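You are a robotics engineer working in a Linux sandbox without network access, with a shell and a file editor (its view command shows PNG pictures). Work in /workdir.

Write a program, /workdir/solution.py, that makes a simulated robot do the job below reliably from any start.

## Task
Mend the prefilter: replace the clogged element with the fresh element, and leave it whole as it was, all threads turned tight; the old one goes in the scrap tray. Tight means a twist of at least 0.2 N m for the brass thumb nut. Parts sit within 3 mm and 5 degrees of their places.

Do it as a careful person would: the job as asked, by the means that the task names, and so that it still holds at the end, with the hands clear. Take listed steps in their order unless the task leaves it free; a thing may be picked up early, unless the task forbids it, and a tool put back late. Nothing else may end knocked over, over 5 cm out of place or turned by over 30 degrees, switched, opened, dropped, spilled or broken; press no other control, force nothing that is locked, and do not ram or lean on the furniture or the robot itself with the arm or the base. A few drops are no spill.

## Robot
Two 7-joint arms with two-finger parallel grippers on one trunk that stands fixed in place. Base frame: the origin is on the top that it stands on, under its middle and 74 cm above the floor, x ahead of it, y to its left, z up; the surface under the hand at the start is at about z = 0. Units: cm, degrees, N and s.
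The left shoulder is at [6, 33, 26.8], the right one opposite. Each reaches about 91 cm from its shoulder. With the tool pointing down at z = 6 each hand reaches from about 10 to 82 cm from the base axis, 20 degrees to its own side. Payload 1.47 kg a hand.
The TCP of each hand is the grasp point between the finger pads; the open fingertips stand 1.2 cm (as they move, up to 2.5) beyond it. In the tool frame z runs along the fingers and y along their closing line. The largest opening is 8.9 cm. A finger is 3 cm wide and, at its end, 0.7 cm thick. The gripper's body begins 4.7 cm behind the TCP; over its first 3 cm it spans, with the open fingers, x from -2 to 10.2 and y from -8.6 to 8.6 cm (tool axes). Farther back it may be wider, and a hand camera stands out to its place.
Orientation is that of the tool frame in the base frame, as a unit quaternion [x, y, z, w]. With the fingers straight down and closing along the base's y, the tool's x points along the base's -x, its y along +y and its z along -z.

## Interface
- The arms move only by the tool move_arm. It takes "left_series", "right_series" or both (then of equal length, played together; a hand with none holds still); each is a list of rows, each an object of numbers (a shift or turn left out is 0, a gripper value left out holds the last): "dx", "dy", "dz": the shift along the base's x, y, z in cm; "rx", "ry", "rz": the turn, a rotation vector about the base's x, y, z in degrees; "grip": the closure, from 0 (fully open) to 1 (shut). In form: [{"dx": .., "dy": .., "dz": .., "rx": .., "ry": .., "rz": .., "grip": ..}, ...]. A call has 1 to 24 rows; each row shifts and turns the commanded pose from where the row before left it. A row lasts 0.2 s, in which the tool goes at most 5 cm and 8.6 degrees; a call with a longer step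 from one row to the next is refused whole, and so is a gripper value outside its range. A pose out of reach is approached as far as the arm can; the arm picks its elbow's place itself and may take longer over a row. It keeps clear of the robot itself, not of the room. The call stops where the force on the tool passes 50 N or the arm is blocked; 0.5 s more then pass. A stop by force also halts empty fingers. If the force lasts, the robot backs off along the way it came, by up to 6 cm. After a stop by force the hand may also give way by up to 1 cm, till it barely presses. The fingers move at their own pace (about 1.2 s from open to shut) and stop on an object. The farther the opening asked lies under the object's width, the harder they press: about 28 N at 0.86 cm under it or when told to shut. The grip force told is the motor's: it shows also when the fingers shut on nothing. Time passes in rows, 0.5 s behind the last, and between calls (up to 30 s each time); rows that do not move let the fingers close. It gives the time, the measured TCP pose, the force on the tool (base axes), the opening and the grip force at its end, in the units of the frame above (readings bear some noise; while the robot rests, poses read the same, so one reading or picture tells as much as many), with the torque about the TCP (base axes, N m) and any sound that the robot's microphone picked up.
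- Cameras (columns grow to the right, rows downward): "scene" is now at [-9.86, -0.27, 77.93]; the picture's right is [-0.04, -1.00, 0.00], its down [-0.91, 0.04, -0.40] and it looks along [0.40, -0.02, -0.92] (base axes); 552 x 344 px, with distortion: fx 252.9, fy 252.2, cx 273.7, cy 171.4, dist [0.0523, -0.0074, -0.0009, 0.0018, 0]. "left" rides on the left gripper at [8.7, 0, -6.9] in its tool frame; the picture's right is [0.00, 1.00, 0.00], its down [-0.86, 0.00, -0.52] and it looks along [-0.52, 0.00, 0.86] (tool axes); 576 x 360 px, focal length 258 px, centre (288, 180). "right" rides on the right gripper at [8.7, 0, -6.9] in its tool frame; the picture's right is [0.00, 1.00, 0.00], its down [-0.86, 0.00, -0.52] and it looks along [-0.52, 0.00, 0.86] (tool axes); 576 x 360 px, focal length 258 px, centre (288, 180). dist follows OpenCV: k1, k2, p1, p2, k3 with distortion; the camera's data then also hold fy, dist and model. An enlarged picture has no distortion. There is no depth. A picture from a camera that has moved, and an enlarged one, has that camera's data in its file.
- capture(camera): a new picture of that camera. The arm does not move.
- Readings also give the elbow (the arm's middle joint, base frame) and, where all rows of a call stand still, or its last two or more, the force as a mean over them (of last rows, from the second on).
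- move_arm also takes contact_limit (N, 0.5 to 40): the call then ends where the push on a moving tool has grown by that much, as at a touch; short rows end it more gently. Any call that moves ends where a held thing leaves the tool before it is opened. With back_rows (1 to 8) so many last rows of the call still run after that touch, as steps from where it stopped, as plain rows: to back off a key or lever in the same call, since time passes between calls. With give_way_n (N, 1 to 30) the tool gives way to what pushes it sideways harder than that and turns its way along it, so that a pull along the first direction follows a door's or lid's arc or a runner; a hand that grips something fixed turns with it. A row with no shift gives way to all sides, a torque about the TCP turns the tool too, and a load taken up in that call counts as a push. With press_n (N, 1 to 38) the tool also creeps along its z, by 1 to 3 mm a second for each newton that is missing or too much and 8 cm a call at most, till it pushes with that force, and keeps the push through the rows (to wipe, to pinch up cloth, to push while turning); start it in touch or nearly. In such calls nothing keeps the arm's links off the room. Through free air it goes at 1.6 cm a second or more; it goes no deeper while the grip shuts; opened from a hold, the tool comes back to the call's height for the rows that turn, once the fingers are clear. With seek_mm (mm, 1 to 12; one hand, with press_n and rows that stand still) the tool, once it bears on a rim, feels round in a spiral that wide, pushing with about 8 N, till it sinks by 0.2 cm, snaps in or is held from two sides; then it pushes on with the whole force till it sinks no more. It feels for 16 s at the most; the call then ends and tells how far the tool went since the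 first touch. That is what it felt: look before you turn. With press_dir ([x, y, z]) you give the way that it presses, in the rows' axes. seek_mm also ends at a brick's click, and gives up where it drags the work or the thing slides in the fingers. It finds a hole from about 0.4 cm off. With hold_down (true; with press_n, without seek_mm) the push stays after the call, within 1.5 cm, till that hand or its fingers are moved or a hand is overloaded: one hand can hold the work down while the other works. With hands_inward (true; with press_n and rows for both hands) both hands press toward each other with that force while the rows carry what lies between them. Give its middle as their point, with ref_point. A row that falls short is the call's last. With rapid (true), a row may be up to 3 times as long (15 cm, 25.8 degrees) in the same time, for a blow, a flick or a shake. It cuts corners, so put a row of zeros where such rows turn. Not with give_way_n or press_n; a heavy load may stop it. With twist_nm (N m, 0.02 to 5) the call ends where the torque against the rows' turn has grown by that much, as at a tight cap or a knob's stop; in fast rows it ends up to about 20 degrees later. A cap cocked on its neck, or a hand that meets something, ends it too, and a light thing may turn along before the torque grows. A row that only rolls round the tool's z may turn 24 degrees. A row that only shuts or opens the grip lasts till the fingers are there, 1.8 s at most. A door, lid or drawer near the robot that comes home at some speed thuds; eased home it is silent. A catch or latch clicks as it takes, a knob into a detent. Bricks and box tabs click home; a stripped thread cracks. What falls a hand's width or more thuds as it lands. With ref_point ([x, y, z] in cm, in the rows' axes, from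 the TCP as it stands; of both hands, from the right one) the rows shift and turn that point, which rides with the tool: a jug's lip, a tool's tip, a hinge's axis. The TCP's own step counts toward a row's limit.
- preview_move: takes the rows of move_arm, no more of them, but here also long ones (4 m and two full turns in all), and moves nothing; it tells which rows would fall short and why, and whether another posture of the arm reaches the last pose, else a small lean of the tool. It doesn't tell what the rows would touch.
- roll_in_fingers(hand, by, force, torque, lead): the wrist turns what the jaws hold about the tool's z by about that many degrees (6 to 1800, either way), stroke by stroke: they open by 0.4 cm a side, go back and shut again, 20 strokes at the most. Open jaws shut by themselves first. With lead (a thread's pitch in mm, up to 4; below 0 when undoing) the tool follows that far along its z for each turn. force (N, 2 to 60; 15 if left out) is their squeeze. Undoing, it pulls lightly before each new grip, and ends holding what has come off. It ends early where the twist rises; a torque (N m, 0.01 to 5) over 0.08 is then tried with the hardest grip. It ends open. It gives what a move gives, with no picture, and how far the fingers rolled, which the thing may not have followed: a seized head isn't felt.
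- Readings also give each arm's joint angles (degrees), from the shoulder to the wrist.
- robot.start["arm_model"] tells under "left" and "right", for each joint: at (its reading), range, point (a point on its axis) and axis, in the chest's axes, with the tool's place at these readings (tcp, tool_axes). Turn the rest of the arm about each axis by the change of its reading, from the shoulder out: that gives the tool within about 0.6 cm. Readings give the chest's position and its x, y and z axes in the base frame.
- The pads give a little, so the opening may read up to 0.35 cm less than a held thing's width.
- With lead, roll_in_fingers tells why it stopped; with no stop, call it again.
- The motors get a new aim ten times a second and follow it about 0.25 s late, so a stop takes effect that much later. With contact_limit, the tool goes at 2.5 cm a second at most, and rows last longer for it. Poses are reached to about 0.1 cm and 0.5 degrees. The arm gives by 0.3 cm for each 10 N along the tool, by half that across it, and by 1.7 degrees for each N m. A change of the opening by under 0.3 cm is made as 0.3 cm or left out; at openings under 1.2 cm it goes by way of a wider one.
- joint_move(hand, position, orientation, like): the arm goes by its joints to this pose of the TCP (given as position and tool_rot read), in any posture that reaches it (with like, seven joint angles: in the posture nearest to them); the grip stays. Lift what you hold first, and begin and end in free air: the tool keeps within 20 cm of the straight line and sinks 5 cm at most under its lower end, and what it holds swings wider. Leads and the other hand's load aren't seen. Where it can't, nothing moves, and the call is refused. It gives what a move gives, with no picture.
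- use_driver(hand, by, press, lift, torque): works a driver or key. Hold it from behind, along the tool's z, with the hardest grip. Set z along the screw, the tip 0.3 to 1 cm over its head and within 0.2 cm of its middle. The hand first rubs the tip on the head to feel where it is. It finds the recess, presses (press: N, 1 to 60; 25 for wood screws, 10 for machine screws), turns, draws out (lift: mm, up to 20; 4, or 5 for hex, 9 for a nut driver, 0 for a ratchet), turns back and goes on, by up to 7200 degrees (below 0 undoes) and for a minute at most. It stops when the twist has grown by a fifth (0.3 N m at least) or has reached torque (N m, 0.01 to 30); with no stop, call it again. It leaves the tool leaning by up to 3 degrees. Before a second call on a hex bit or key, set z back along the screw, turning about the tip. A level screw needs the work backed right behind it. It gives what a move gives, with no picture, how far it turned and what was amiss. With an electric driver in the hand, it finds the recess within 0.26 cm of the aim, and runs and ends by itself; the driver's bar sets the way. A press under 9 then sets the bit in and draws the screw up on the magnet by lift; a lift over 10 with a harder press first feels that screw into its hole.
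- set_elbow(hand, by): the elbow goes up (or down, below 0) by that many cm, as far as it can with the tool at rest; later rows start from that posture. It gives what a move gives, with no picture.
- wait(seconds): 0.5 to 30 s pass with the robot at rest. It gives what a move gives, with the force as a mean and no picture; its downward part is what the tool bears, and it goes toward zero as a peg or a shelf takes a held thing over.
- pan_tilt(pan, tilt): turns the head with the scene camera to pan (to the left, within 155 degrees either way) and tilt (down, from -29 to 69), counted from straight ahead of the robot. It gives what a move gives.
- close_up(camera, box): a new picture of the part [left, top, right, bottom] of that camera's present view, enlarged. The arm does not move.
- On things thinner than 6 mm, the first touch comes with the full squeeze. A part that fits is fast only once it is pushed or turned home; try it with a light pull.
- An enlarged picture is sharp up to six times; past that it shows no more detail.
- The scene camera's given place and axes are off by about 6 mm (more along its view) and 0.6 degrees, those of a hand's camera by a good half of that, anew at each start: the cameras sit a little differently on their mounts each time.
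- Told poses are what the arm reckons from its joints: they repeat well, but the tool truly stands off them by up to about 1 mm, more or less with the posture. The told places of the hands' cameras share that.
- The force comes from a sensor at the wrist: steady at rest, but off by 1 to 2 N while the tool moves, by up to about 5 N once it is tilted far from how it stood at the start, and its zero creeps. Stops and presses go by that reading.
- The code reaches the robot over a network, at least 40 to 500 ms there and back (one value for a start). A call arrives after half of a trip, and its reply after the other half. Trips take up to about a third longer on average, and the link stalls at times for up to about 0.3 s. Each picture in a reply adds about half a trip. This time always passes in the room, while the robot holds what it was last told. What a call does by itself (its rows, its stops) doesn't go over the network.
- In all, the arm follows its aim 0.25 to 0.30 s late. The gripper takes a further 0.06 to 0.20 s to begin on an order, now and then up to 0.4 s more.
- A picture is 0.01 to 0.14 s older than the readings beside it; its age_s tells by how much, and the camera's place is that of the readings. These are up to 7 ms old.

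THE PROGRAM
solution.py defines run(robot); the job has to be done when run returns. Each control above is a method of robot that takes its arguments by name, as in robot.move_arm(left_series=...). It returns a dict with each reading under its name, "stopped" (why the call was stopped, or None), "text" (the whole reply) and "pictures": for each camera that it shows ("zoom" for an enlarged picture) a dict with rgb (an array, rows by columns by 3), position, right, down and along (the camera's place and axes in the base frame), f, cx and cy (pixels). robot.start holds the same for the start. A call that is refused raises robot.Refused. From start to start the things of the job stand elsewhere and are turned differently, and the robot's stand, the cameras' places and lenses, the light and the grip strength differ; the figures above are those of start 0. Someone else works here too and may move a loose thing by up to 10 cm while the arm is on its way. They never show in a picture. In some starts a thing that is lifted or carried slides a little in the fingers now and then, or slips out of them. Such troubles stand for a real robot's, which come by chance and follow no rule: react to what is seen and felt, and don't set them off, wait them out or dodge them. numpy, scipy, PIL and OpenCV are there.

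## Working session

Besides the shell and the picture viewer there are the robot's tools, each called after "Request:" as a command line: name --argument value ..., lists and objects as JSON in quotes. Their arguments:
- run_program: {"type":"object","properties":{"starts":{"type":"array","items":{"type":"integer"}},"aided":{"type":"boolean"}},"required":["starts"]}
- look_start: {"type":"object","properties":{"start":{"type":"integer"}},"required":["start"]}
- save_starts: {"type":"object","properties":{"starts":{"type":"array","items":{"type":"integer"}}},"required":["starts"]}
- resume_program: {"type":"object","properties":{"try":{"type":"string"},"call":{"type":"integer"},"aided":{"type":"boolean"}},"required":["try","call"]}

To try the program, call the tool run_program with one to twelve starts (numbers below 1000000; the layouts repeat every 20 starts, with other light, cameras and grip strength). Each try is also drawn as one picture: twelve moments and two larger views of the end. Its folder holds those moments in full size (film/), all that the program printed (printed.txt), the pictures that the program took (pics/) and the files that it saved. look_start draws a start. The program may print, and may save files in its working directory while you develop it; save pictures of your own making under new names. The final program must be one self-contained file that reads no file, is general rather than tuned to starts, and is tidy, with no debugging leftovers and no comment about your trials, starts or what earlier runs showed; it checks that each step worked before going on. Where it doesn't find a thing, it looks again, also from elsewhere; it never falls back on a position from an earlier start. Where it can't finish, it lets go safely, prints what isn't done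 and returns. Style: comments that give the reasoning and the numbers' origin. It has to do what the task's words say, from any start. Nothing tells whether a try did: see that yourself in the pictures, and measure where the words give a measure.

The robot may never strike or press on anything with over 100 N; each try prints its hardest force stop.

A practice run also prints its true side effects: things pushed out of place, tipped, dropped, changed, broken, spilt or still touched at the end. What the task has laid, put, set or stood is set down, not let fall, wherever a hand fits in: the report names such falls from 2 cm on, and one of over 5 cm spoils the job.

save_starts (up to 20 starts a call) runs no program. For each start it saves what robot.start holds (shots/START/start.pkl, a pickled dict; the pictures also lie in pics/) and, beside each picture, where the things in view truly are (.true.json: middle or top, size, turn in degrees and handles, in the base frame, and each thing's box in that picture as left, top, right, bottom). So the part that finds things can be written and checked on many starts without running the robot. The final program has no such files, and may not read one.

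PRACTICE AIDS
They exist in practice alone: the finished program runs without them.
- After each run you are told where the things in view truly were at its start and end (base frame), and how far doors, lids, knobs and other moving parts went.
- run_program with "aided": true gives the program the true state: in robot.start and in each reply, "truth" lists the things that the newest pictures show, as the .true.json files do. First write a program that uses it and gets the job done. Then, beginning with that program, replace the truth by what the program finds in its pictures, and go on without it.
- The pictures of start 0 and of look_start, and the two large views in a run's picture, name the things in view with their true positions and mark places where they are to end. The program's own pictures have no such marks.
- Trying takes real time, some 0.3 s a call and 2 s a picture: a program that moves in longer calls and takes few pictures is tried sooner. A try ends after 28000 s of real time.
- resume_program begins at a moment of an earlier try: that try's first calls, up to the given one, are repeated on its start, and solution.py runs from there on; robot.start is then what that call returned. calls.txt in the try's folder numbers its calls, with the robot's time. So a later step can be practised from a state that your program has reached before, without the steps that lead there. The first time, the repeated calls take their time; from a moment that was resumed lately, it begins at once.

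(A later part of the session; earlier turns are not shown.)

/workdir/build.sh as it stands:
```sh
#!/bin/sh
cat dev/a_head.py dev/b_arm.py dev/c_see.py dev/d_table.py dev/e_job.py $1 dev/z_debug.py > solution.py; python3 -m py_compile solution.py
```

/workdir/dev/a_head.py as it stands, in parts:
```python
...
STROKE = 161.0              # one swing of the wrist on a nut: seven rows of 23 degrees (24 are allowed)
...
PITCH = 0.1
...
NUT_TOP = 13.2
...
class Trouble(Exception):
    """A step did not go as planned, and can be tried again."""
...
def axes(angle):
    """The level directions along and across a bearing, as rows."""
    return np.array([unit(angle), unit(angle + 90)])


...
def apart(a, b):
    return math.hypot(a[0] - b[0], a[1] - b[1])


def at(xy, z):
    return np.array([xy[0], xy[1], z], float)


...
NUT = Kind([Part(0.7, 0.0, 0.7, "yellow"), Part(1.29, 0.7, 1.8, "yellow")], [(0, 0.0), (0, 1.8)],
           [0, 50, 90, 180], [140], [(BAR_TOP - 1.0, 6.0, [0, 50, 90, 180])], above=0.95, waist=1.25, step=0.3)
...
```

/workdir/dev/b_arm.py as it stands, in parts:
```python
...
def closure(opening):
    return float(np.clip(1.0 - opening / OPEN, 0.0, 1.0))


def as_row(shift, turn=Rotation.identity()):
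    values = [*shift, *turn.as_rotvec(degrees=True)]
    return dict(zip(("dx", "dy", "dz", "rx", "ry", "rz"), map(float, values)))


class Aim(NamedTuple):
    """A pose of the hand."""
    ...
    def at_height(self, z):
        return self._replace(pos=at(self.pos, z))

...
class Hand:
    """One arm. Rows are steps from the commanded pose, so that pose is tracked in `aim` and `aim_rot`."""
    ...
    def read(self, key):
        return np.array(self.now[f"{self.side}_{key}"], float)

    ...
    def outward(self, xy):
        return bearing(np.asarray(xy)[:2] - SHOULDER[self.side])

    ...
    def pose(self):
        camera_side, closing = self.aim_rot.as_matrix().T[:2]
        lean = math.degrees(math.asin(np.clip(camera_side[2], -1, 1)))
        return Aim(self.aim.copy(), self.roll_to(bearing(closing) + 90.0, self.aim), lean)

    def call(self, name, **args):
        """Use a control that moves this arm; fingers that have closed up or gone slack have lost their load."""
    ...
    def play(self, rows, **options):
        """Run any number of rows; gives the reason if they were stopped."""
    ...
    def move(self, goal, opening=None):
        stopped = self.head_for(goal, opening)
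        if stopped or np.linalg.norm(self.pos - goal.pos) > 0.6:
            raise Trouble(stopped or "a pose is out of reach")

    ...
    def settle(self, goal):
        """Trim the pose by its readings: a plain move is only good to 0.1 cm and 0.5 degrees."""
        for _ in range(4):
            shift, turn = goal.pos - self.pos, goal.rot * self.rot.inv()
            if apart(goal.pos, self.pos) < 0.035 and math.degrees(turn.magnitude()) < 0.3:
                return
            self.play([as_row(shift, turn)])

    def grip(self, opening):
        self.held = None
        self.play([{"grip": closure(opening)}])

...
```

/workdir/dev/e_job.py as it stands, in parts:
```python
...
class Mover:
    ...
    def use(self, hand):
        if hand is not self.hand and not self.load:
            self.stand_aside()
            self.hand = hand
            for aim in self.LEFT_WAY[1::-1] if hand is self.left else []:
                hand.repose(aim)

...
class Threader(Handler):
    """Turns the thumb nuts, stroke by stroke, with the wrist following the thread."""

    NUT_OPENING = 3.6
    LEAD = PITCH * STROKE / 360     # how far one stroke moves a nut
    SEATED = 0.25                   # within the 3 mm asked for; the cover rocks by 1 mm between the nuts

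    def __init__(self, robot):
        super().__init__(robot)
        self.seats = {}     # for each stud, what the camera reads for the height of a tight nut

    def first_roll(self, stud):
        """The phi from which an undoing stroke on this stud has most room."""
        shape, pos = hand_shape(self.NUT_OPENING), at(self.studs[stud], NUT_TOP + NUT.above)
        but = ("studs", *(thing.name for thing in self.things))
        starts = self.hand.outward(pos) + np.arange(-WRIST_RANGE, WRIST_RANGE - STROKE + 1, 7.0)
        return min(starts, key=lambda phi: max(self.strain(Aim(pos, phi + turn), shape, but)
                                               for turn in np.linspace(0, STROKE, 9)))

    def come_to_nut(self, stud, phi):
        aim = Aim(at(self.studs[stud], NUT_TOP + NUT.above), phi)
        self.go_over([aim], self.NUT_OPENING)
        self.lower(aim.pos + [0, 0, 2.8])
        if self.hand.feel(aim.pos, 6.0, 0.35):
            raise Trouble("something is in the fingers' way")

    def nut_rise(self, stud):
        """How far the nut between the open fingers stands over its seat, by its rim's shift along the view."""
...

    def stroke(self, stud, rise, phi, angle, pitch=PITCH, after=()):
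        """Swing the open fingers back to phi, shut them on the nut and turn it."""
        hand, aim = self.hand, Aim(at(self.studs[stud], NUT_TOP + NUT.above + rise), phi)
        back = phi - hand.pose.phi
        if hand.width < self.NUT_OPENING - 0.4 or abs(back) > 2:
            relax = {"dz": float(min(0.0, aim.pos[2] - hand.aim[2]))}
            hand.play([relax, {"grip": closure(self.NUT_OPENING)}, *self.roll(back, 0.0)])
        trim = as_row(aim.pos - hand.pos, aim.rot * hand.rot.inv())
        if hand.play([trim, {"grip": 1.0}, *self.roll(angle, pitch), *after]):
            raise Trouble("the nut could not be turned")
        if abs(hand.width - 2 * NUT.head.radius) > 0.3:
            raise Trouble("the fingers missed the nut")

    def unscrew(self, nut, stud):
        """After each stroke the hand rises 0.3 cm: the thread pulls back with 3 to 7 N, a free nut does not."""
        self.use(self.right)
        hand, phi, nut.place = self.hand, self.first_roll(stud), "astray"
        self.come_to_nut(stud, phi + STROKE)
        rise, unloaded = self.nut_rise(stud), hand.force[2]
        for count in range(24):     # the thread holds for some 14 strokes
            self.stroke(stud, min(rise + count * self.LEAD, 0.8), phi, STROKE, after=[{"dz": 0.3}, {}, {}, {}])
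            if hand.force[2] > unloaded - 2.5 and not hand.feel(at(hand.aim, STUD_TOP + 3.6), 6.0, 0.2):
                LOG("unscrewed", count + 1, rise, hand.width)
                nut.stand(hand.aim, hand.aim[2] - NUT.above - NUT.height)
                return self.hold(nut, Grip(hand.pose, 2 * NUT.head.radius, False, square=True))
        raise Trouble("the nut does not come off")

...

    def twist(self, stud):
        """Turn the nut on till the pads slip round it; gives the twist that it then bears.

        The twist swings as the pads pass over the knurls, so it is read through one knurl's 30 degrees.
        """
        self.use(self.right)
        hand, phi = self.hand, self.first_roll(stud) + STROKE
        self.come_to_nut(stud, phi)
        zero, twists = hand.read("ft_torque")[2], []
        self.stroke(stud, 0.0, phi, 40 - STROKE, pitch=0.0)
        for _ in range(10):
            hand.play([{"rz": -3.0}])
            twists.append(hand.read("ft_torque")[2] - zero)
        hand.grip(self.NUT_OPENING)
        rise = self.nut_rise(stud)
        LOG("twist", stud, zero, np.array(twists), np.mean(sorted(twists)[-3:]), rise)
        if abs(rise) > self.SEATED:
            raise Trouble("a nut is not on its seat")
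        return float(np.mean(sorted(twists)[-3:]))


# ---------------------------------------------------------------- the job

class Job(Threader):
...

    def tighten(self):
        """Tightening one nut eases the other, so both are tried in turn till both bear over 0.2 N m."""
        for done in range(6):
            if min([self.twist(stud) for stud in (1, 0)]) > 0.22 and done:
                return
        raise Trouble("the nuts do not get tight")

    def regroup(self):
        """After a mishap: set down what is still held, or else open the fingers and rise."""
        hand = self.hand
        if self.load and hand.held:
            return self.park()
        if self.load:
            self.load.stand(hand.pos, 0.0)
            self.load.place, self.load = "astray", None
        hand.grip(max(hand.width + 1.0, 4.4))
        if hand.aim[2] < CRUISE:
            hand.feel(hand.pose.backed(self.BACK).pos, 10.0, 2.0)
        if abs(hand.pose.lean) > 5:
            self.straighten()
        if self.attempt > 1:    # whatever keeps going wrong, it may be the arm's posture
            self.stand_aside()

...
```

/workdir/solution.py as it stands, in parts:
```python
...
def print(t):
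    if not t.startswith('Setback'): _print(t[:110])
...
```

View /workdir/pics/m.png

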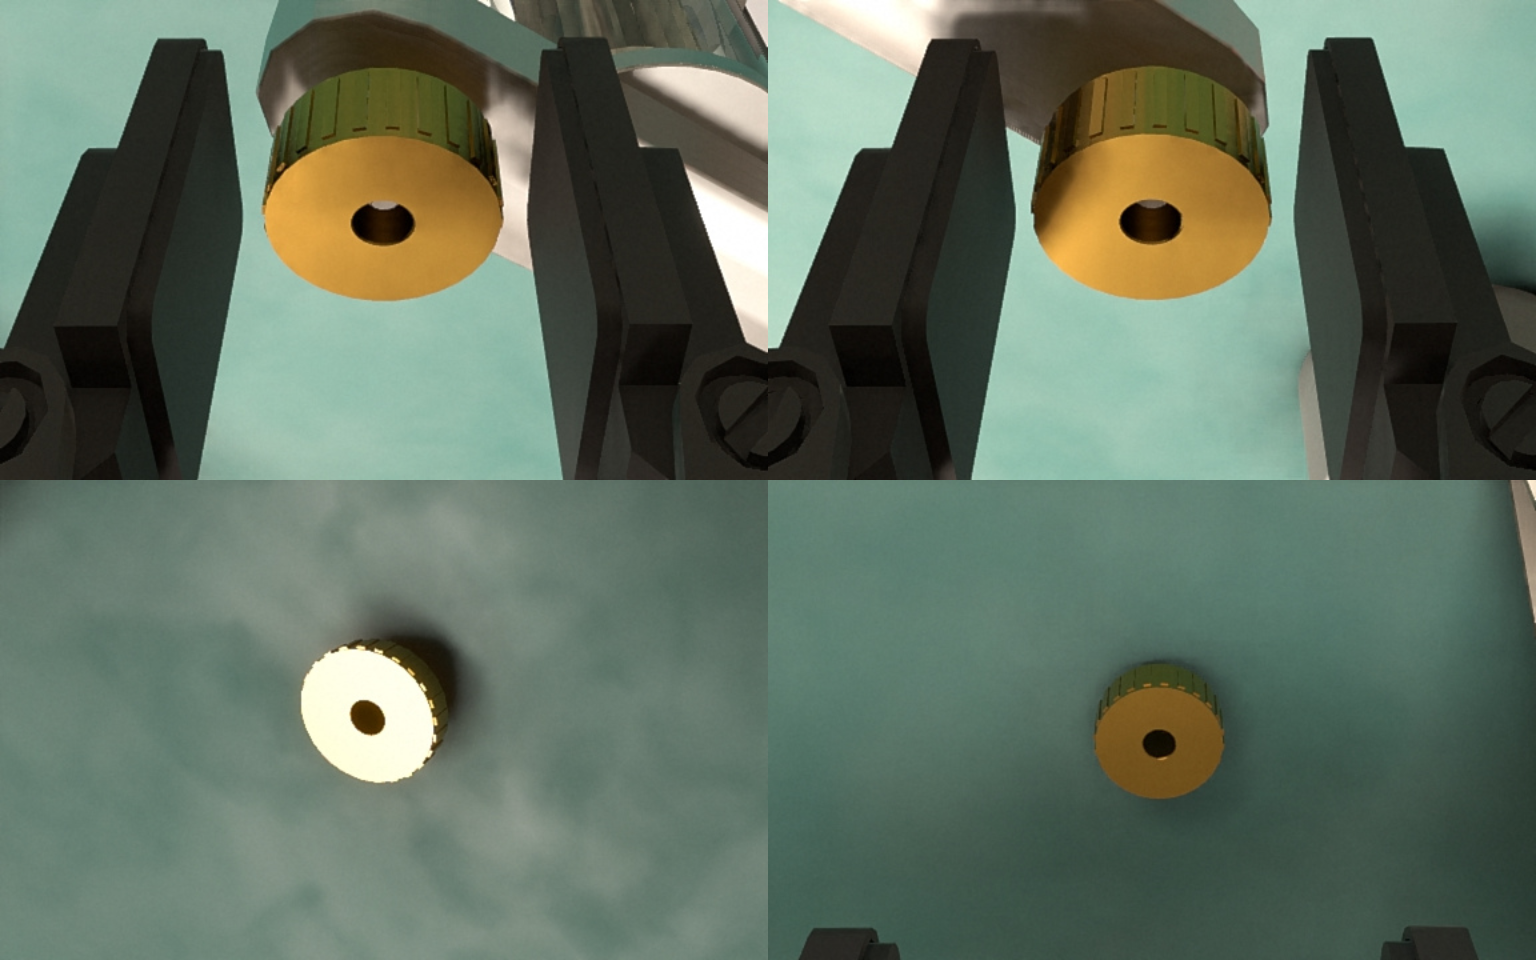

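```bash
cd /workdir && cat > dev/p8.py <<'E'
def LOG(*a): pass
def run(robot):
    np.set_printoptions(suppress=True, precision=2, linewidth=200)
    h = Hand(robot, "right", lambda p: 50.0)
    xy = np.array([29.89, 13.65]); z = NUT_TOP + NUT.above
    def yaw():
        r = robot.capture(camera="right")
        return [(t["centre"][2], t["yaw"]) for t in r["truth"] if "nut" in t["name"] and apart(t["centre"], xy) < 1]
    def extra(): return [l for l in h.now["text"].split("\n") if not l.startswith(("left","right","chest","head","time"))]
    def roll(a, step=23.0):
        n = max(1, math.ceil(abs(a) / (step + .01))); return [{"rz": a / n}] * n
    out = h.outward(xy)
    def reset(dz=0.0, off=(0, 0)):
        h.grip(3.6); h.play(roll(out + 70 - h.pose.phi)); h.settle(Aim(at(xy + np.array(off) @ axes(out + 70), z + dz), out + 70))
    print(h.pos, h.pose.phi - out, yaw())
    for tq in (0.1, 0.15, 0.2, 0.23, 0.26, 0.3):
        reset(); h.grip(0.0); ff = h.read("finger_force"); p0 = h.pose.phi
        s = h.play(roll(-96, 4), twist_nm=tq)
        print("twist_nm", tq, ff, round(h.pose.phi - p0), s, h.read("ft_torque")[2], yaw())
    for tq in (0.2, 0.23, 0.26, 0.3):
        reset(); h.call("roll_in_fingers", hand="right", by=90, force=60, torque=tq)
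        print("roll", tq, extra(), yaw())
    for step in (23, 23):
        reset(); h.grip(0.0); h.play(roll(-138, step)); print("fast", step, yaw())
    for dz in (-0.25, 0.3, 0.6):
        reset(dz); h.grip(0.0); h.play(roll(-92, 23)); t = []
        for _ in range(10):
            h.play([{"rz": -3.0}]); t.append(h.read("ft_torque")[2])
        print("dz", dz, np.array(t), h.force, yaw())
    reset(); h.move(h.pose.at_height(18))
E
cat dev/a_head.py dev/b_arm.py dev/p8.py > solution.py
```

```text
(no output)
```

Request:
resume_program --try "047_start229" --call 659 --aided true

```text
start 229: the program ran to its end; ended at 1371 s after 152 calls; force stops 0; side effects: none; picture: runs/048_start229/film.png
truly, at the start (base frame, cm): fresh element middle [27.4, -4.0, 2.5], turned -52.0 degrees; filter cover middle [26.5, 10.2, 7.7], turned -135.0 degrees; brass thumb nut middle [29.9, 13.6, 12.3], turned -135.0 degrees; brass thumb nut middle [23.1, 6.9, 12.3], turned -135.0 degrees; clogged element middle [26.5, 10.2, 6.5], turned -135.0 degrees; scrap top [17.3, -11.7, 0.4], turned -135.0 degrees; scrap tray middle [17.3, -11.7, 1.1], turned -135.0 degrees; leaflet middle [64.6, 17.2, 13.3], turned -125.0 degrees
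truly, at the end (base frame, cm): fresh element middle [26.5, 10.3, 6.5], turned -45.0 degrees; filter cover middle [26.6, 10.3, 7.7], turned -136.0 degrees; brass thumb nut middle [29.9, 13.6, 12.3], turned 156.0 degrees; brass thumb nut middle [23.1, 6.9, 12.3], turned -12.0 degrees; clogged element middle [17.5, -11.6, 2.9], turned -56.0 degrees; scrap top [17.3, -11.6, 0.4], turned -135.0 degrees; scrap tray middle [17.3, -11.6, 1.1], turned -135.0 degrees; leaflet middle [64.6, 17.2, 13.3], turned -125.0 degrees
[29.9  13.68 14.06] -42.037204917299775 [(12.3, -150.0)]
twist_nm 0.1 21.0 0 stopped in row 2 (right hand): the torque grew by the amount asked; the commanded pose is now the measured one -0.11 [(12.3, -150.0)]
twist_nm 0.15 20.9 0 stopped in row 2 (right hand): the torque grew by the amount asked; the commanded pose is now the measured one -0.09 [(12.3, -151.0)]
twist_nm 0.2 21.5 -1 stopped in row 2 (right hand): the torque grew by the amount asked; the commanded pose is now the measured one -0.07 [(12.3, -151.0)]
twist_nm 0.23 21.1 -2 stopped in row 2 (right hand): the torque grew by the amount asked; the commanded pose is now the measured one -0.07 [(12.3, -151.0)]
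twist_nm 0.26 20.8 -2 stopped in row 3 (right hand): the torque grew by the amount asked; the commanded pose is now the measured one -0.09 [(12.3, -152.0)]
twist_nm 0.3 21.4 -96 None 0.19 [(12.3, -155.0)]
roll 0.2 ['fingers rolled: 1.0', 'strokes: 2', 'stopped: the twist at the wrist rose to the torque asked for'] [(12.3, -157.0)]
roll 0.23 ['fingers rolled: 59.0', 'strokes: 4', 'stopped: the twist at the wrist rose to the torque asked for'] [(12.3, -165.0)]
roll 0.26 ['fingers rolled: 90.0', 'strokes: 2'] [(12.3, -171.0)]
roll 0.3 ['fingers rolled: 90.0', 'strokes: 2'] [(12.3, -173.0)]
fast 23 [(12.3, -174.0)]
fast 23 [(12.3, -175.0)]
dz -0.25 [ 0.06 -0.04  0.08  0.15  0.16  0.19  0.15  0.12  0.13  0.1 ] [ 0.6 -0.1  0.1] [(12.3, 162.0)]
dz 0.3 [ 0.07  0.02  0.03 -0.02  0.08  0.13  0.16  0.15  0.1   0.12] [ 0.3 -0.1  0.3] [(12.3, 158.0)]
dz 0.6 [ 0.11  0.07  0.05  0.   -0.04  0.1   0.15  0.19  0.14  0.07] [-2.3 -1.1  0.4] [(12.3, 156.0)]
```

```bash
cd /workdir && cat > dev/p8.py <<'E'
def LOG(*a): pass
def run(robot):
    np.set_printoptions(suppress=True, precision=2, linewidth=200)
    h = Hand(robot, "right", lambda p: 50.0)
    S = [np.array([23.09, 6.86]), np.array([29.89, 13.65])]; z = NUT_TOP + NUT.above
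    def yaw(xy):
        r = robot.capture(camera="right")
        return [t["yaw"] for t in r["truth"] if "nut" in t["name"] and apart(t["centre"], xy) < 1]
    def extra(): return [l for l in h.now["text"].split("\n") if not l.startswith(("left","right","chest","head","time"))]
    def roll(a, step=23.0):
        n = max(1, math.ceil(abs(a) / (step + .01))); return [{"rz": a / n}] * n
    def reset(xy, dz=0.0):
        out = h.outward(xy); h.grip(3.6)
        if apart(h.pos, xy) > 1:
            h.move(h.pose.at_height(17.5)); h.move(Aim(at(xy, 17.5), out + 70)); h.move(Aim(at(xy, z), out + 70))
        h.play(roll(out + 70 - h.pose.phi)); h.settle(Aim(at(xy, z + dz), out + 70))
    for k in (0, 1, 0, 1):
        for _ in range(3):
            reset(S[k]); h.play([{"grip": 1.0}, *roll(-138)]); print("stud", k, yaw(S[k]), end="; ")
        print()
    xy = S[1]
    for dz in (0.0, -0.22):
        for step in (2.0, 6.0, 20.0):
            res = []
            for tq in (0.2, 0.23, 0.26, 0.3, 0.35, 0.42):
                reset(xy, dz); p0 = h.pose.phi
                s = h.play([{"grip": 1.0}, *roll(-min(23 * step, 120), step)], twist_nm=tq)
                res.append((tq, round(h.pose.phi - p0) if s else None))
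                if not s: break
            print("dz", dz, "step", step, res, yaw(xy))
    reset(xy); h.move(h.pose.at_height(18))
E
cat dev/a_head.py dev/b_arm.py dev/p8.py > solution.py
```

```text
(no output)
```

Request:
resume_program --try "047_start229" --call 659 --aided true

```text
start 229: the program ran to its end; ended at 1459 s after 223 calls; force stops 0; side effects: none; picture: runs/049_start229/film.png
truly, at the start (base frame, cm): fresh element middle [27.4, -4.0, 2.5], turned -52.0 degrees; filter cover middle [26.5, 10.2, 7.7], turned -135.0 degrees; brass thumb nut middle [29.9, 13.6, 12.3], turned -135.0 degrees; brass thumb nut middle [23.1, 6.9, 12.3], turned -135.0 degrees; clogged element middle [26.5, 10.2, 6.5], turned -135.0 degrees; scrap top [17.3, -11.7, 0.4], turned -135.0 degrees; scrap tray middle [17.3, -11.7, 1.1], turned -135.0 degrees; leaflet middle [64.6, 17.2, 13.3], turned -125.0 degrees
truly, at the end (base frame, cm): fresh element middle [26.5, 10.3, 6.5], turned -45.0 degrees; filter cover middle [26.6, 10.3, 7.7], turned -135.0 degrees; brass thumb nut middle [29.9, 13.6, 12.3], turned -170.0 degrees; brass thumb nut middle [23.1, 6.9, 12.3], turned -175.0 degrees; clogged element middle [17.5, -11.6, 2.9], turned -56.0 degrees; scrap top [17.3, -11.6, 0.4], turned -135.0 degrees; scrap tray middle [17.3, -11.6, 1.1], turned -135.0 degrees; leaflet middle [64.6, 17.2, 13.3], turned -125.0 degrees
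stud 0 [-149.0]; stud 0 [-175.0]; stud 0 [-175.0]; 
stud 1 [-152.0]; stud 1 [-153.0]; stud 1 [-153.0]; 
stud 0 [-175.0]; stud 0 [-176.0]; stud 0 [-176.0]; 
stud 1 [-153.0]; stud 1 [-153.0]; stud 1 [-153.0]; 
dz 0.0 step 2.0 [(0.2, -2), (0.23, -3), (0.26, -4), (0.3, None)] [-154.0]
dz 0.0 step 6.0 [(0.2, -3), (0.23, -5), (0.26, -35), (0.3, None)] [-155.0]
dz 0.0 step 20.0 [(0.2, -8), (0.23, None)] [-156.0]
dz -0.22 step 2.0 [(0.2, -4), (0.23, -5), (0.26, -6), (0.3, None)] [-157.0]
dz -0.22 step 6.0 [(0.2, -7), (0.23, -8), (0.26, -43), (0.3, None)] [-165.0]
dz -0.22 step 20.0 [(0.2, -19), (0.23, -48), (0.26, -79), (0.3, None)] [-170.0]
```

```bash
cd /workdir && python3 - <<'E'
s=open('dev/p8.py').read()
s=s[:s.index('    for k in (0, 1, 0, 1):')]
s+='''    def go(xy, dz):
        reset(xy, dz); h.play([{"dz": z + dz - h.pos[2]}])
    for k in (0, 1):
        for _ in range(2):
            reset(S[k]); h.play([{"grip": 1.0}, *roll(-138)])
    for k in (0, 1):
        xy = S[k]; print("stud", k, yaw(xy))
        for dz, step in ((0, 5), (0, 20), (-0.1, 5), (-0.1, 20), (0.2, 5), (-0.2, 5), (-0.2, 20), (0, 5)):
            res = []
            for _ in range(3):
                go(xy, dz); h.play([{"grip": 1.0}, *roll(-110, step)]); res.append((yaw(xy), float(h.force[2])))
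            print("  dz", dz, "step", step, round(h.pos[2] - z, 2), res)
    reset(xy); h.move(h.pose.at_height(18))
'''
open('dev/p9.py','w').write(s)
E
cat dev/a_head.py dev/b_arm.py dev/p9.py > solution.py
```

```text
(no output)
```

Request:
resume_program --try "047_start229" --call 659 --aided true

```text
start 229: the program ran to its end; ended at 1723 s after 403 calls; force stops 0; side effects: none; picture: runs/050_start229/film.png
truly, at the start (base frame, cm): fresh element middle [27.4, -4.0, 2.5], turned -52.0 degrees; filter cover middle [26.5, 10.2, 7.7], turned -135.0 degrees; brass thumb nut middle [29.9, 13.6, 12.3], turned -135.0 degrees; brass thumb nut middle [23.1, 6.9, 12.3], turned -135.0 degrees; clogged element middle [26.5, 10.2, 6.5], turned -135.0 degrees; scrap top [17.3, -11.7, 0.4], turned -135.0 degrees; scrap tray middle [17.3, -11.7, 1.1], turned -135.0 degrees; leaflet middle [64.6, 17.2, 13.3], turned -125.0 degrees
truly, at the end (base frame, cm): fresh element middle [26.5, 10.3, 6.5], turned -45.0 degrees; filter cover middle [26.6, 10.3, 7.7], turned -135.0 degrees; brass thumb nut middle [29.9, 13.6, 12.3], turned -161.0 degrees; brass thumb nut middle [23.1, 6.9, 12.3], turned 173.0 degrees; clogged element middle [17.5, -11.6, 2.9], turned -56.0 degrees; scrap top [17.3, -11.6, 0.4], turned -135.0 degrees; scrap tray middle [17.3, -11.6, 1.1], turned -135.0 degrees; leaflet middle [64.6, 17.2, 13.3], turned -125.0 degrees
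stud 0 [-175.0]
  dz 0 step 5 -0.03 [([-175.0], 0.4), ([-176.0], 0.5), ([-177.0], 0.5)]
  dz 0 step 20 0.01 [([-177.0], 0.4), ([-177.0], 0.3), ([-177.0], 0.4)]
  dz -0.1 step 5 -0.19 [([-178.0], 0.2), ([-178.0], 1.0), ([-179.0], 0.3)]
  dz -0.1 step 20 -0.14 [([-179.0], 0.6), ([-179.0], 0.5), ([-179.0], 0.4)]
  dz 0.2 step 5 0.08 [([-179.0], 0.2), ([-180.0], 0.5), ([180.0], 0.5)]
  dz -0.2 step 5 -0.21 [([178.0], 0.5), ([178.0], 0.7), ([177.0], 0.6)]
  dz -0.2 step 20 -0.22 [([176.0], 1.3), ([176.0], 0.6), ([174.0], 1.0)]
  dz 0 step 5 0.01 [([173.0], 0.7), ([173.0], 0.5), ([173.0], 0.7)]
stud 1 [-153.0]
  dz 0 step 5 -0.09 [([-153.0], 0.4), ([-154.0], 0.5), ([-154.0], 0.3)]
  dz 0 step 20 -0.01 [([-154.0], 0.7), ([-154.0], 0.3), ([-154.0], 0.1)]
  dz -0.1 step 5 -0.11 [([-155.0], 0.3), ([-155.0], 0.4), ([-155.0], 0.4)]
  dz -0.1 step 20 -0.09 [([-155.0], 0.4), ([-156.0], 0.2), ([-156.0], 0.1)]
  dz 0.2 step 5 0.08 [([-156.0], -1.6), ([-156.0], 0.5), ([-157.0], 0.3)]
  dz -0.2 step 5 -0.25 [([-157.0], 0.6), ([-157.0], 0.4), ([-158.0], 0.4)]
  dz -0.2 step 20 -0.22 [([-160.0], 0.3), ([-160.0], 0.4), ([-160.0], 0.8)]
  dz 0 step 5 0.0 [([-160.0], 0.5), ([-161.0], 0.7), ([-161.0], 0.3)]
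```

```bash
cd /workdir && cp -r dev old/dev_v5 && python3 - <<'E'
p='dev/e_job.py'; s=open(p).read()
a=s.index('    def twist(self, stud):'); b=s.index('# ---------------------------------------------------------------- the job')
s=s[:a]+'''    def twist(self, stud):
        """Turn the nut on till the pads slip round it; tells if the twist has reached TIGHT on the way.

        The twist peaks only once in 30 degrees, as the pads pass over the knurls, and it fades at rest. So it is
        watched during a slow turn through two such peaks, from the sensor's zero with the fingers still open.
        """
        self.use(self.right)
        hand, phi = self.hand, self.first_roll(stud) + STROKE
        self.come_to_nut(stud, phi)
        hand.settle(Aim(at(self.studs[stud], NUT_TOP + NUT.above), phi))
        stopped = hand.play([{"grip": 1.0}, *[{"rz": -3.0}] * 23], twist_nm=self.TIGHT)
        LOG("twist", stud, hand.read("finger_force"), hand.pose.phi - phi, bool(stopped))
        self.turn([{"grip": 1.0}, *[{"rz": -5.0}] * 18])
        hand.grip(self.NUT_OPENING)
        if abs(self.nut_rise(stud)) > self.SEATED:
            raise Trouble("a nut is not on its seat")
        return "torque" in (stopped or "")


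'''+s[b:]
old=s[s.index('    def stroke(self, stud'):s.index('    def unscrew(')]
new='''    def turn(self, rows):
        if self.hand.play(rows):
            raise Trouble("the nut could not be turned")
        if abs(self.hand.width - 2 * NUT.head.radius) > 0.3:
            raise Trouble("the fingers missed the nut")

    def stroke(self, stud, rise, phi, angle, after=()):
        """Swing the open fingers back to phi, shut them on the nut and turn it."""
        hand, aim = self.hand, Aim(at(self.studs[stud], NUT_TOP + NUT.above + rise), phi)
        back = phi - hand.pose.phi
        if hand.width < self.NUT_OPENING - 0.4 or abs(back) > 2:
            relax = {"dz": float(min(0.0, aim.pos[2] - hand.aim[2]))}
            hand.play([relax, {"grip": closure(self.NUT_OPENING)}, *self.roll(back, 0.0)])
        trim = as_row(aim.pos - hand.pos, aim.rot * hand.rot.inv())
        self.turn([trim, {"grip": 1.0}, *self.roll(angle, PITCH), *after])

'''
s=s.replace(old,new)
old='''    SEATED = 0.25                   # within the 3 mm asked for; the cover rocks by 1 mm between the nuts
'''
s=s.replace(old,old+'''    TIGHT = 0.22                    # the twist asked for, and the sensor's noise
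''')
old=s[s.index('    def tighten(self):'):s.index('    def regroup(self):')]
new='''    def tighten(self):
        """Tightening one nut can ease the other, so both are turned till both are tight in two rounds running."""
        tight = []
        while tight[-4:] != [True] * 4:
            if len(tight) == 16:
                raise Trouble("the nuts do not get tight")
            tight += [self.twist(stud) for stud in (1, 0)]

'''
s=s.replace(old,new)
open(p,'w').write(s)
E
grep -n "pitch=" dev/e_job.py; ./build.sh; python3 unused.py | tail -5
```

```text
never read: ['_', '__getattr__']
no docstring: ['_keep', '_Spy', 'run', 'pixels', 'shows', 'blocks', 'fit_element', '__getattr__', 'f']
```

Request:
run_program --starts '[229,216,222,223,228,232,233,234,235,236,237,238]' --aided true

```text
start 229: the program ran to its end; ended at 883 s after 498 calls; force stops 0; side effects: none; picture: runs/051_start229/film.png
truly, at the start (base frame, cm): fresh element middle [27.4, -4.0, 2.5], turned -52.0 degrees; filter cover middle [26.5, 10.2, 7.7], turned -135.0 degrees; brass thumb nut middle [29.9, 13.6, 12.3], turned -135.0 degrees; brass thumb nut middle [23.1, 6.9, 12.3], turned -135.0 degrees; clogged element middle [26.5, 10.2, 6.5], turned -135.0 degrees; scrap top [17.3, -11.7, 0.4], turned -135.0 degrees; scrap tray middle [17.3, -11.7, 1.1], turned -135.0 degrees; leaflet middle [64.6, 17.2, 13.3], turned -125.0 degrees
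truly, at the end (base frame, cm): fresh element middle [26.5, 10.3, 6.5], turned -45.0 degrees; filter cover middle [26.5, 10.3, 7.7], turned -135.0 degrees; brass thumb nut middle [29.9, 13.6, 12.3], turned -91.0 degrees; brass thumb nut middle [23.1, 6.9, 12.3], turned -127.0 degrees; clogged element middle [17.4, -11.5, 2.9], turned -71.0 degrees; scrap top [17.3, -11.7, 0.4], turned -135.0 degrees; scrap tray middle [17.3, -11.7, 1.1], turned -135.0 degrees
The filter is mended.

start 216: the program ran to its end; ended at 959 s after 739 calls; force stops 0; side effects: none; picture: runs/051_start216/film.png
truly, at the start (base frame, cm): fresh element middle [32.7, 2.3, 2.5], turned -5.0 degrees; filter cover middle [23.0, 6.7, 7.7], turned -135.0 degrees; brass thumb nut middle [26.4, 10.1, 12.3], turned -135.0 degrees; brass thumb nut middle [19.6, 3.3, 12.3], turned -135.0 degrees; clogged element middle [23.0, 6.7, 6.5], turned -135.0 degrees; scrap top [12.7, -6.8, 0.4], turned -43.0 degrees; leaflet middle [57.1, 4.5, 13.3], turned -139.0 degrees; scrap tray middle [12.7, -6.8, 1.1], turned -43.0 degrees
truly, at the end (base frame, cm): fresh element middle [32.7, 2.3, 2.5], turned -5.0 degrees; filter cover middle [23.0, 6.7, 7.7], turned -135.0 degrees; brass thumb nut middle [26.4, 10.1, 12.3], turned -135.0 degrees; brass thumb nut middle [3.7, 24.5, 1.3], turned 83.0 degrees; clogged element middle [23.0, 6.7, 6.5], turned -135.0 degrees; scrap top [11.6, -7.3, 0.4], turned -34.0 degrees
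Not done: take the first nut off; take the second nut off; take the cover off; put the clogged element in the

start 222: the program ran to its end; ended at 955 s after 482 calls; force stops 0; side effects: none; picture: runs/051_start222/film.png
truly, at the start (base frame, cm): fresh element middle [17.3, 5.1, 2.5], turned 15.0 degrees; filter cover middle [26.5, 10.2, 7.7], turned -135.0 degrees; brass thumb nut middle [29.9, 13.6, 12.3], turned -135.0 degrees; brass thumb nut middle [23.1, 6.9, 12.3], turned -135.0 degrees; clogged element middle [26.5, 10.2, 6.5], turned -135.0 degrees; scrap top [17.3, -11.7, 0.4], turned -135.0 degrees; leaflet middle [56.8, 7.0, 13.3], turned -145.0 degrees; scrap tray middle [17.3, -11.7, 1.1], turned -135.0 degrees
truly, at the end (base frame, cm): fresh element middle [26.6, 10.2, 6.5], turned -96.0 degrees; filter cover middle [26.6, 10.2, 7.7], turned -135.0 degrees; brass thumb nut middle [29.9, 13.6, 12.4], turned -121.0 degrees; brass thumb nut middle [23.1, 6.8, 12.3], turned 154.0 degrees; clogged element middle [17.5, -11.7, 2.9], turned -58.0 degrees; scrap top [17.3, -11.7, 0.4], turned -135.0 degrees; scrap tray middle [17.3, -11.7, 1.1], turned -135.0 degrees
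The filter is mended.

start 223: the program ran to its end; ended at 1155 s after 633 calls; force stops 0; side effects: none; picture: runs/051_start223/film.png
truly, at the start (base frame, cm): fresh element middle [32.2, 0.4, 2.5], turned -172.0 degrees; filter cover middle [26.5, 10.2, 7.7], turned -135.0 degrees; brass thumb nut middle [29.9, 13.6, 12.3], turned -135.0 degrees; brass thumb nut middle [23.1, 6.9, 12.3], turned -135.0 degrees; clogged element middle [26.5, 10.2, 6.5], turned -135.0 degrees; scrap top [17.3, -11.7, 0.4], turned -135.0 degrees; leaflet middle [55.4, 2.8, 13.3], turned -135.0 degrees; scrap tray middle [17.3, -11.7, 1.1], turned -135.0 degrees
truly, at the end (base frame, cm): fresh element middle [26.5, 10.2, 6.5], turned 133.0 degrees; filter cover middle [26.6, 10.3, 7.7], turned -135.0 degrees; brass thumb nut middle [29.9, 13.6, 12.3], turned -3.0 degrees; brass thumb nut middle [23.1, 6.9, 12.3], turned 144.0 degrees; clogged element middle [17.6, -11.6, 2.9], turned -58.0 degrees; scrap top [17.3, -11.6, 0.4], turned -135.0 degrees; scrap tray middle [17.3, -11.6, 1.1], turned -135.0 degrees
The filter is mended.

start 228: the program ran to its end; ended at 955 s after 473 calls; force stops 0; side effects: none; picture: runs/051_start228/film.png
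truly, at the start (base frame, cm): fresh element middle [31.4, -1.1, 2.5], turned -61.0 degrees; filter cover middle [30.1, 13.8, 7.7], turned -135.0 degrees; brass thumb nut middle [33.4, 17.2, 12.3], turned -135.0 degrees; brass thumb nut middle [26.7, 10.4, 12.3], turned -135.0 degrees; clogged element middle [30.1, 13.8, 6.5], turned -135.0 degrees; scrap top [20.9, -8.1, 0.4], turned -135.0 degrees; scrap tray middle [20.9, -8.1, 1.1], turned -135.0 degrees; leaflet middle [60.7, 11.5, 13.3], turned -144.0 degrees
truly, at the end (base frame, cm): fresh element middle [30.0, 13.8, 6.5], turned -141.0 degrees; filter cover middle [30.0, 13.8, 7.7], turned -135.0 degrees; brass thumb nut middle [33.5, 17.2, 12.3], turned -99.0 degrees; brass thumb nut middle [26.7, 10.4, 12.3], turned -124.0 degrees; clogged element middle [20.9, -8.0, 2.9], turned -61.0 degrees; scrap top [20.9, -8.1, 0.4], turned -135.0 degrees; scrap tray middle [20.9, -8.1, 1.1], turned -135.0 degrees
The filter is mended.

start 232: the program ran to its end; ended at 1046 s after 560 calls; force stops 0; side effects: none; picture: runs/051_start232/film.png
truly, at the start (base frame, cm): fresh element middle [12.1, 1.3, 2.5], turned 31.0 degrees; filter cover middle [26.5, 10.2, 7.7], turned -135.0 degrees; brass thumb nut middle [29.9, 13.6, 12.3], turned -135.0 degrees; brass thumb nut middle [23.1, 6.9, 12.3], turned -135.0 degrees; clogged element middle [26.5, 10.2, 6.5], turned -135.0 degrees; scrap top [17.3, -11.7, 0.4], turned -135.0 degrees; leaflet middle [51.0, 1.1, 13.3], turned -138.0 degrees; scrap tray middle [17.3, -11.7, 1.1], turned -135.0 degrees
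truly, at the end (base frame, cm): fresh element middle [26.5, 10.3, 6.5], turned 173.0 degrees; filter cover middle [26.6, 10.3, 7.7], turned -135.0 degrees; brass thumb nut middle [29.9, 13.6, 12.3], turned -80.0 degrees; brass thumb nut middle [23.1, 6.9, 12.3], turned -50.0 degrees; clogged element middle [17.5, -11.6, 2.9], turned -58.0 degrees; scrap top [17.3, -11.6, 0.4], turned -135.0 degrees; leaflet middle [51.0, 1.1, 13.3], turned -138.0 degrees; scrap tray middle [17.3, -11.6, 1.1], turned -135.0 degrees
The filter is mended.

start 233: the program ran to its end; ended at 965 s after 497 calls; force stops 0; side effects: none; picture: runs/051_start233/film.png
truly, at the start (base frame, cm): fresh element middle [37.7, 16.0, 2.5], turned 89.0 degrees; filter cover middle [26.5, 10.2, 7.7], turned -135.0 degrees; brass thumb nut middle [29.9, 13.6, 12.3], turned -135.0 degrees; brass thumb nut middle [23.1, 6.9, 12.3], turned -135.0 degrees; clogged element middle [26.5, 10.2, 6.5], turned -135.0 degrees; scrap top [21.1, -6.0, 0.4], turned 110.0 degrees; scrap tray middle [21.1, -6.0, 1.1], turned 110.0 degrees; leaflet middle [65.3, 15.3, 13.3], turned -139.0 degrees
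truly, at the end (base frame, cm): fresh element middle [26.5, 10.2, 6.5], turned 105.0 degrees; filter cover middle [26.6, 10.3, 7.7], turned -135.0 degrees; brass thumb nut middle [29.9, 13.6, 12.3], turned -35.0 degrees; brass thumb nut middle [23.1, 6.9, 12.3], turned -63.0 degrees; clogged element middle [21.2, -6.0, 2.9], turned -164.0 degrees; scrap top [21.1, -6.0, 0.4], turned 110.0 degrees; scrap tray middle [21.1, -6.0, 1.1], turned 110.0 degrees
The filter is mended.

start 234: the program ran to its end; ended at 1016 s after 500 calls; force stops 0; side effects: none; picture: runs/051_start234/film.png
truly, at the start (base frame, cm): fresh element middle [13.0, 13.1, 2.5], turned 52.0 degrees; filter cover middle [26.5, 10.2, 7.7], turned -135.0 degrees; brass thumb nut middle [29.9, 13.6, 12.3], turned -135.0 degrees; brass thumb nut middle [23.1, 6.9, 12.3], turned -135.0 degrees; clogged element middle [26.5, 10.2, 6.5], turned -135.0 degrees; scrap top [17.3, -11.7, 0.4], turned -135.0 degrees; leaflet middle [64.6, 16.9, 13.3], turned -123.0 degrees; scrap tray middle [17.3, -11.7, 1.1], turned -135.0 degrees
truly, at the end (base frame, cm): fresh element middle [26.5, 10.2, 6.5], turned 51.0 degrees; filter cover middle [26.5, 10.3, 7.7], turned -135.0 degrees; brass thumb nut middle [29.9, 13.6, 12.3], turned -6.0 degrees; brass thumb nut middle [23.1, 6.9, 12.3], turned -110.0 degrees; clogged element middle [17.5, -11.5, 2.9], turned -58.0 degrees; scrap top [17.4, -11.6, 0.4], turned -135.0 degrees; scrap tray middle [17.4, -11.6, 1.1], turned -135.0 degrees
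The filter is mended.

start 235: the program ran to its end; ended at 896 s after 496 calls; force stops 0; side effects: none; picture: runs/051_start235/film.png
truly, at the start (base frame, cm): fresh element middle [19.3, 12.0, 2.5], turned -70.0 degrees; filter cover middle [23.0, 6.7, 7.7], turned -135.0 degrees; brass thumb nut middle [26.4, 10.1, 12.3], turned -135.0 degrees; brass thumb nut middle [19.6, 3.3, 12.3], turned -135.0 degrees; clogged element middle [23.0, 6.7, 6.5], turned -135.0 degrees; scrap top [13.8, -15.2, 0.4], turned -135.0 degrees; leaflet middle [49.8, 6.3, 13.3], turned -130.0 degrees; scrap tray middle [13.8, -15.2, 1.1], turned -135.0 degrees
truly, at the end (base frame, cm): fresh element middle [23.0, 6.7, 6.5], turned -135.0 degrees; filter cover middle [23.0, 6.8, 7.7], turned -135.0 degrees; brass thumb nut middle [26.4, 10.1, 12.3], turned -89.0 degrees; brass thumb nut middle [19.6, 3.3, 12.3], turned -44.0 degrees; clogged element middle [14.5, -15.8, 2.9], turned -66.0 degrees; scrap top [13.8, -15.2, 0.4], turned -135.0 degrees; leaflet middle [49.8, 6.3, 13.3], turned -130.0 degrees; scrap tray middle [13.8, -15.2, 1.1], turned -135.0 degrees
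The filter is mended.

start 236: the program ran to its end; ended at 1026 s after 490 calls; force stops 0; side effects: none; picture: runs/051_start236/film.png
truly, at the start (base frame, cm): fresh element middle [32.7, 2.3, 2.5], turned -5.0 degrees; filter cover middle [23.0, 6.7, 7.7], turned -135.0 degrees; brass thumb nut middle [26.4, 10.1, 12.3], turned -135.0 degrees; brass thumb nut middle [19.6, 3.3, 12.3], turned -135.0 degrees; scrap top [12.7, -6.8, 0.4], turned -43.0 degrees; leaflet middle [57.1, 4.5, 13.3], turned -139.0 degrees; scrap tray middle [12.7, -6.8, 1.1], turned -43.0 degrees
truly, at the end (base frame, cm): fresh element middle [23.0, 6.7, 6.5], turned -45.0 degrees; filter cover middle [23.0, 6.6, 7.7], turned -135.0 degrees; brass thumb nut middle [26.4, 10.1, 12.3], turned -86.0 degrees; brass thumb nut middle [19.6, 3.3, 12.3], turned -41.0 degrees; clogged element middle [12.6, -6.9, 2.9], turned -164.0 degrees; scrap top [12.7, -6.8, 0.4], turned -43.0 degrees
The filter is mended.

start 237: the program ran to its end; ended at 913 s after 462 calls; force stops 0; side effects: none; picture: runs/051_start237/film.png
truly, at the start (base frame, cm): fresh element middle [19.1, 15.4, 2.5], turned -136.0 degrees; filter cover middle [26.5, 10.2, 7.7], turned -135.0 degrees; brass thumb nut middle [29.9, 13.6, 12.3], turned -135.0 degrees; brass thumb nut middle [23.1, 6.9, 12.3], turned -135.0 degrees; clogged element middle [26.5, 10.2, 6.5], turned -135.0 degrees; scrap top [18.7, -6.6, 0.4], turned 45.0 degrees; scrap tray middle [18.7, -6.6, 1.1], turned 45.0 degrees; leaflet middle [59.7, 10.3, 13.3], turned -139.0 degrees
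truly, at the end (base frame, cm): fresh element middle [26.6, 10.3, 6.5], turned 139.0 degrees; filter cover middle [26.6, 10.3, 7.7], turned -135.0 degrees; brass thumb nut middle [29.9, 13.6, 12.3], turned -84.0 degrees; brass thumb nut middle [23.1, 6.9, 12.3], turned -47.0 degrees; clogged element middle [18.9, -6.5, 2.9], turned -56.0 degrees; scrap top [18.8, -6.5, 0.4], turned 46.0 degrees; scrap tray middle [18.8, -6.5, 1.1], turned 46.0 degrees
The filter is mended.

start 238: the program ran to its end; ended at 980 s after 487 calls; force stops 0; side effects: none; picture: runs/051_start238/film.png
truly, at the start (base frame, cm): fresh element middle [30.4, -3.7, 2.5], turned -151.0 degrees; filter cover middle [26.5, 10.2, 7.7], turned -135.0 degrees; brass thumb nut middle [29.9, 13.6, 12.3], turned -135.0 degrees; brass thumb nut middle [23.1, 6.9, 12.3], turned -135.0 degrees; clogged element middle [26.5, 10.2, 6.5], turned -135.0 degrees; scrap top [17.3, -11.7, 0.4], turned -135.0 degrees; scrap tray middle [17.3, -11.7, 1.1], turned -135.0 degrees; leaflet middle [60.9, 18.6, 13.3], turned -123.0 degrees
truly, at the end (base frame, cm): fresh element middle [26.5, 10.3, 6.5], turned -81.0 degrees; filter cover middle [26.6, 10.3, 7.7], turned -135.0 degrees; brass thumb nut middle [29.9, 13.6, 12.3], turned -87.0 degrees; brass thumb nut middle [23.1, 6.9, 12.3], turned -45.0 degrees; clogged element middle [17.5, -11.6, 2.9], turned -58.0 degrees; scrap top [17.3, -11.6, 0.4], turned -135.0 degrees; scrap tray middle [17.3, -11.6, 1.1], turned -135.0 degrees
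The filter is mended.
```

```bash
cd /workdir; python3 sm.py 051 2500; for d in runs/051_*; do echo -n "${d:5} "; grep -E " twist " $d/log.txt | head -16 | awk 'NR==1{printf "F%s: ",$(NF-2)} {printf "%.0f%s ", $(NF-1), substr($NF,1,1)}'; echo; done
```

```text
== 051_start216  739  958.9 Not done: take the first nut off; take the second nut off; take the co
||ex-100!(27,-6,0.9,t0) ex-4t90 [162 the first nut is not in sight] ex-100!(27,-6,0.9,t0) ex-0t90 [247 the first nut is not in sight] ex-100!(27,-6,0.9,t0) ex+0t90 <351 right hand out of reach, approached as far as the arm can: row 1> g [352 the fingers missed the first nut] ex+2t90 [466 it found no way there; nothing moved] ex+19t90 [502 the place is out of reach] ex+26t90 [539 the place is out of reach] ex+29t90 [580 the place is out of reach] ex+28t90 [618 the place is out of reach] ex+26t90 [655 the place is out of reach] ex+29t90 [695 the place is out of reach] ex+27t90 [733 the place is out of reach]
== 051_start222  482  954.9 The filter is mended.
||p | p | G p | G p ex+20 | ex+26 G i ex+21 | ex+35 G i | ex+29 G i | ex+29 G i ||ex+21 |
== 051_start223  633 1155.0 The filter is mended.
||<80 stopped in row 6 (right hand): the held thing left the tool; the> ex-100!(38,20,0.9,t0) ex+31t180 g pL | p | G p | G p ex+22 | ex+27 G i ex+21 | ex+40 G i | ex+30t180 g77 p ex+19t90 g p ex+24t90 <386  (20.82 -7.89 33.00) (58.10 68.00 7.20 18.40 5.10 111.80 34.20)> g90 <398  (13.89 -6.90 38.69) (73.70 56.40 -3.00 78.10 -61.10 68.10 129.6> p <399  (13.89 -6.90 38.69) (73.60 56.20 -3.00 78.40 -61.20 68.00 129.7> <400  (11.98 -6.99 39.91) (77.30 53.60 -1.40 77.70 -58.80 73.30 128.8> <401 right hand out of reach, approached as far as the arm can: row 4> <402 right hand out of reach, approached as far as the arm can: row 1> ex+31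 G i i i i | ex+30 G i ||ex+22 |
== 051_start228  473  954.8 The filter is mended.
||p | p | G p | G p ex+21 | ex+30 G i ex+21 | ex+41 G i | ex+33 G i | ex+31 G i ||ex+21 |
== 051_start229  498  883.2 The filter is mended.
||p | p | G <146 stopped in row 3 (right hand): the held thing left the tool; the> ex+15!(27,10,8.2,t11 e0.9 t5) g p | G p ex+22 | ex+30 G i ex+21 | ex+28 G i | ex+30 G i | ex+30 G i i i i ||ex+23 |
== 051_start232  560 1046.3 The filter is mended.
||p | p | G p | G p ex+21 | ex+30 [205 the fresh element is no longer where it was seen] ex-100!(12,1,2.5,t0) ex+29 g pL ex+29 G i ex+19 | ex+36 G i | ex+30 G i | ex+30 G i ||ex+21 |
== 051_start233  497  964.8 The filter is mended.
||p | p | G p+0.7 | G p ex+22 | ex+29 G i ex+22 | ex+39 G i | ex+30 G i i i i | ex+31 G i ||ex+23 |
== 051_start234  500 1015.9 The filter is mended.
||p | p | G p | G p ex+23 | ex+31 G i ex+21 | ex+40 G i | ex+31 G i | ex+32 G i ||ex+23 |
== 051_start235  496  895.8 The filter is mended.
||p | p | G p | G p ex+21 | ex+24 G i ex+21 | ex+41 G i | ex+32 G i | ex+32 G i ||ex+21 |
== 051_start236  490 1025.8 The filter is mended.
||p | p | G p | G p ex+23 | ex+30 G i ex+21 | ex+35 G i | ex+31 G i | ex+32 G i ||ex+23 |
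== 051_start237  462  912.9 The filter is mended.
||p | p | G p | G p ex+23 | ex+29 G i ex+21 | ex+28 G i | ex+31 G i i i i | ex+32 G i ||ex+23 |
== 051_start238  487  980.3 The filter is mended.
||p | p | G p | G p ex+22 | ex+29 G i ex+21 | ex+37 G i | ex+31 G i | ex+31 G i ||ex+23 |
051_start216 
051_start222 F[24.20]: -1T -12T -2T -12T 
051_start223 F[24.20]: -7T -23T -4T -22T 
051_start228 F[27.60]: -69F -51T -11T -1T -11T -8T 
051_start229 F[20.50]: -38T -59T -14T -16T 
051_start232 F[28.00]: -69F -43T -1T -1T -0T -0T 
051_start233 F[26.20]: -69F -69F -3T -7T -9T -11T 
051_start234 F[27.60]: -69F -69F -69F -0T -42T -0T -4T -0T 
051_start235 F[28.10]: -69F -50T -5T -17T -6T -2T 
051_start236 F[27.50]: -69F -44T -10T -17T -11T -3T 
051_start237 F[27.80]: -23T -52T -0T -1T 
051_start238 F[28.30]: -69F -69F -25T -50T -3T -1T 
```

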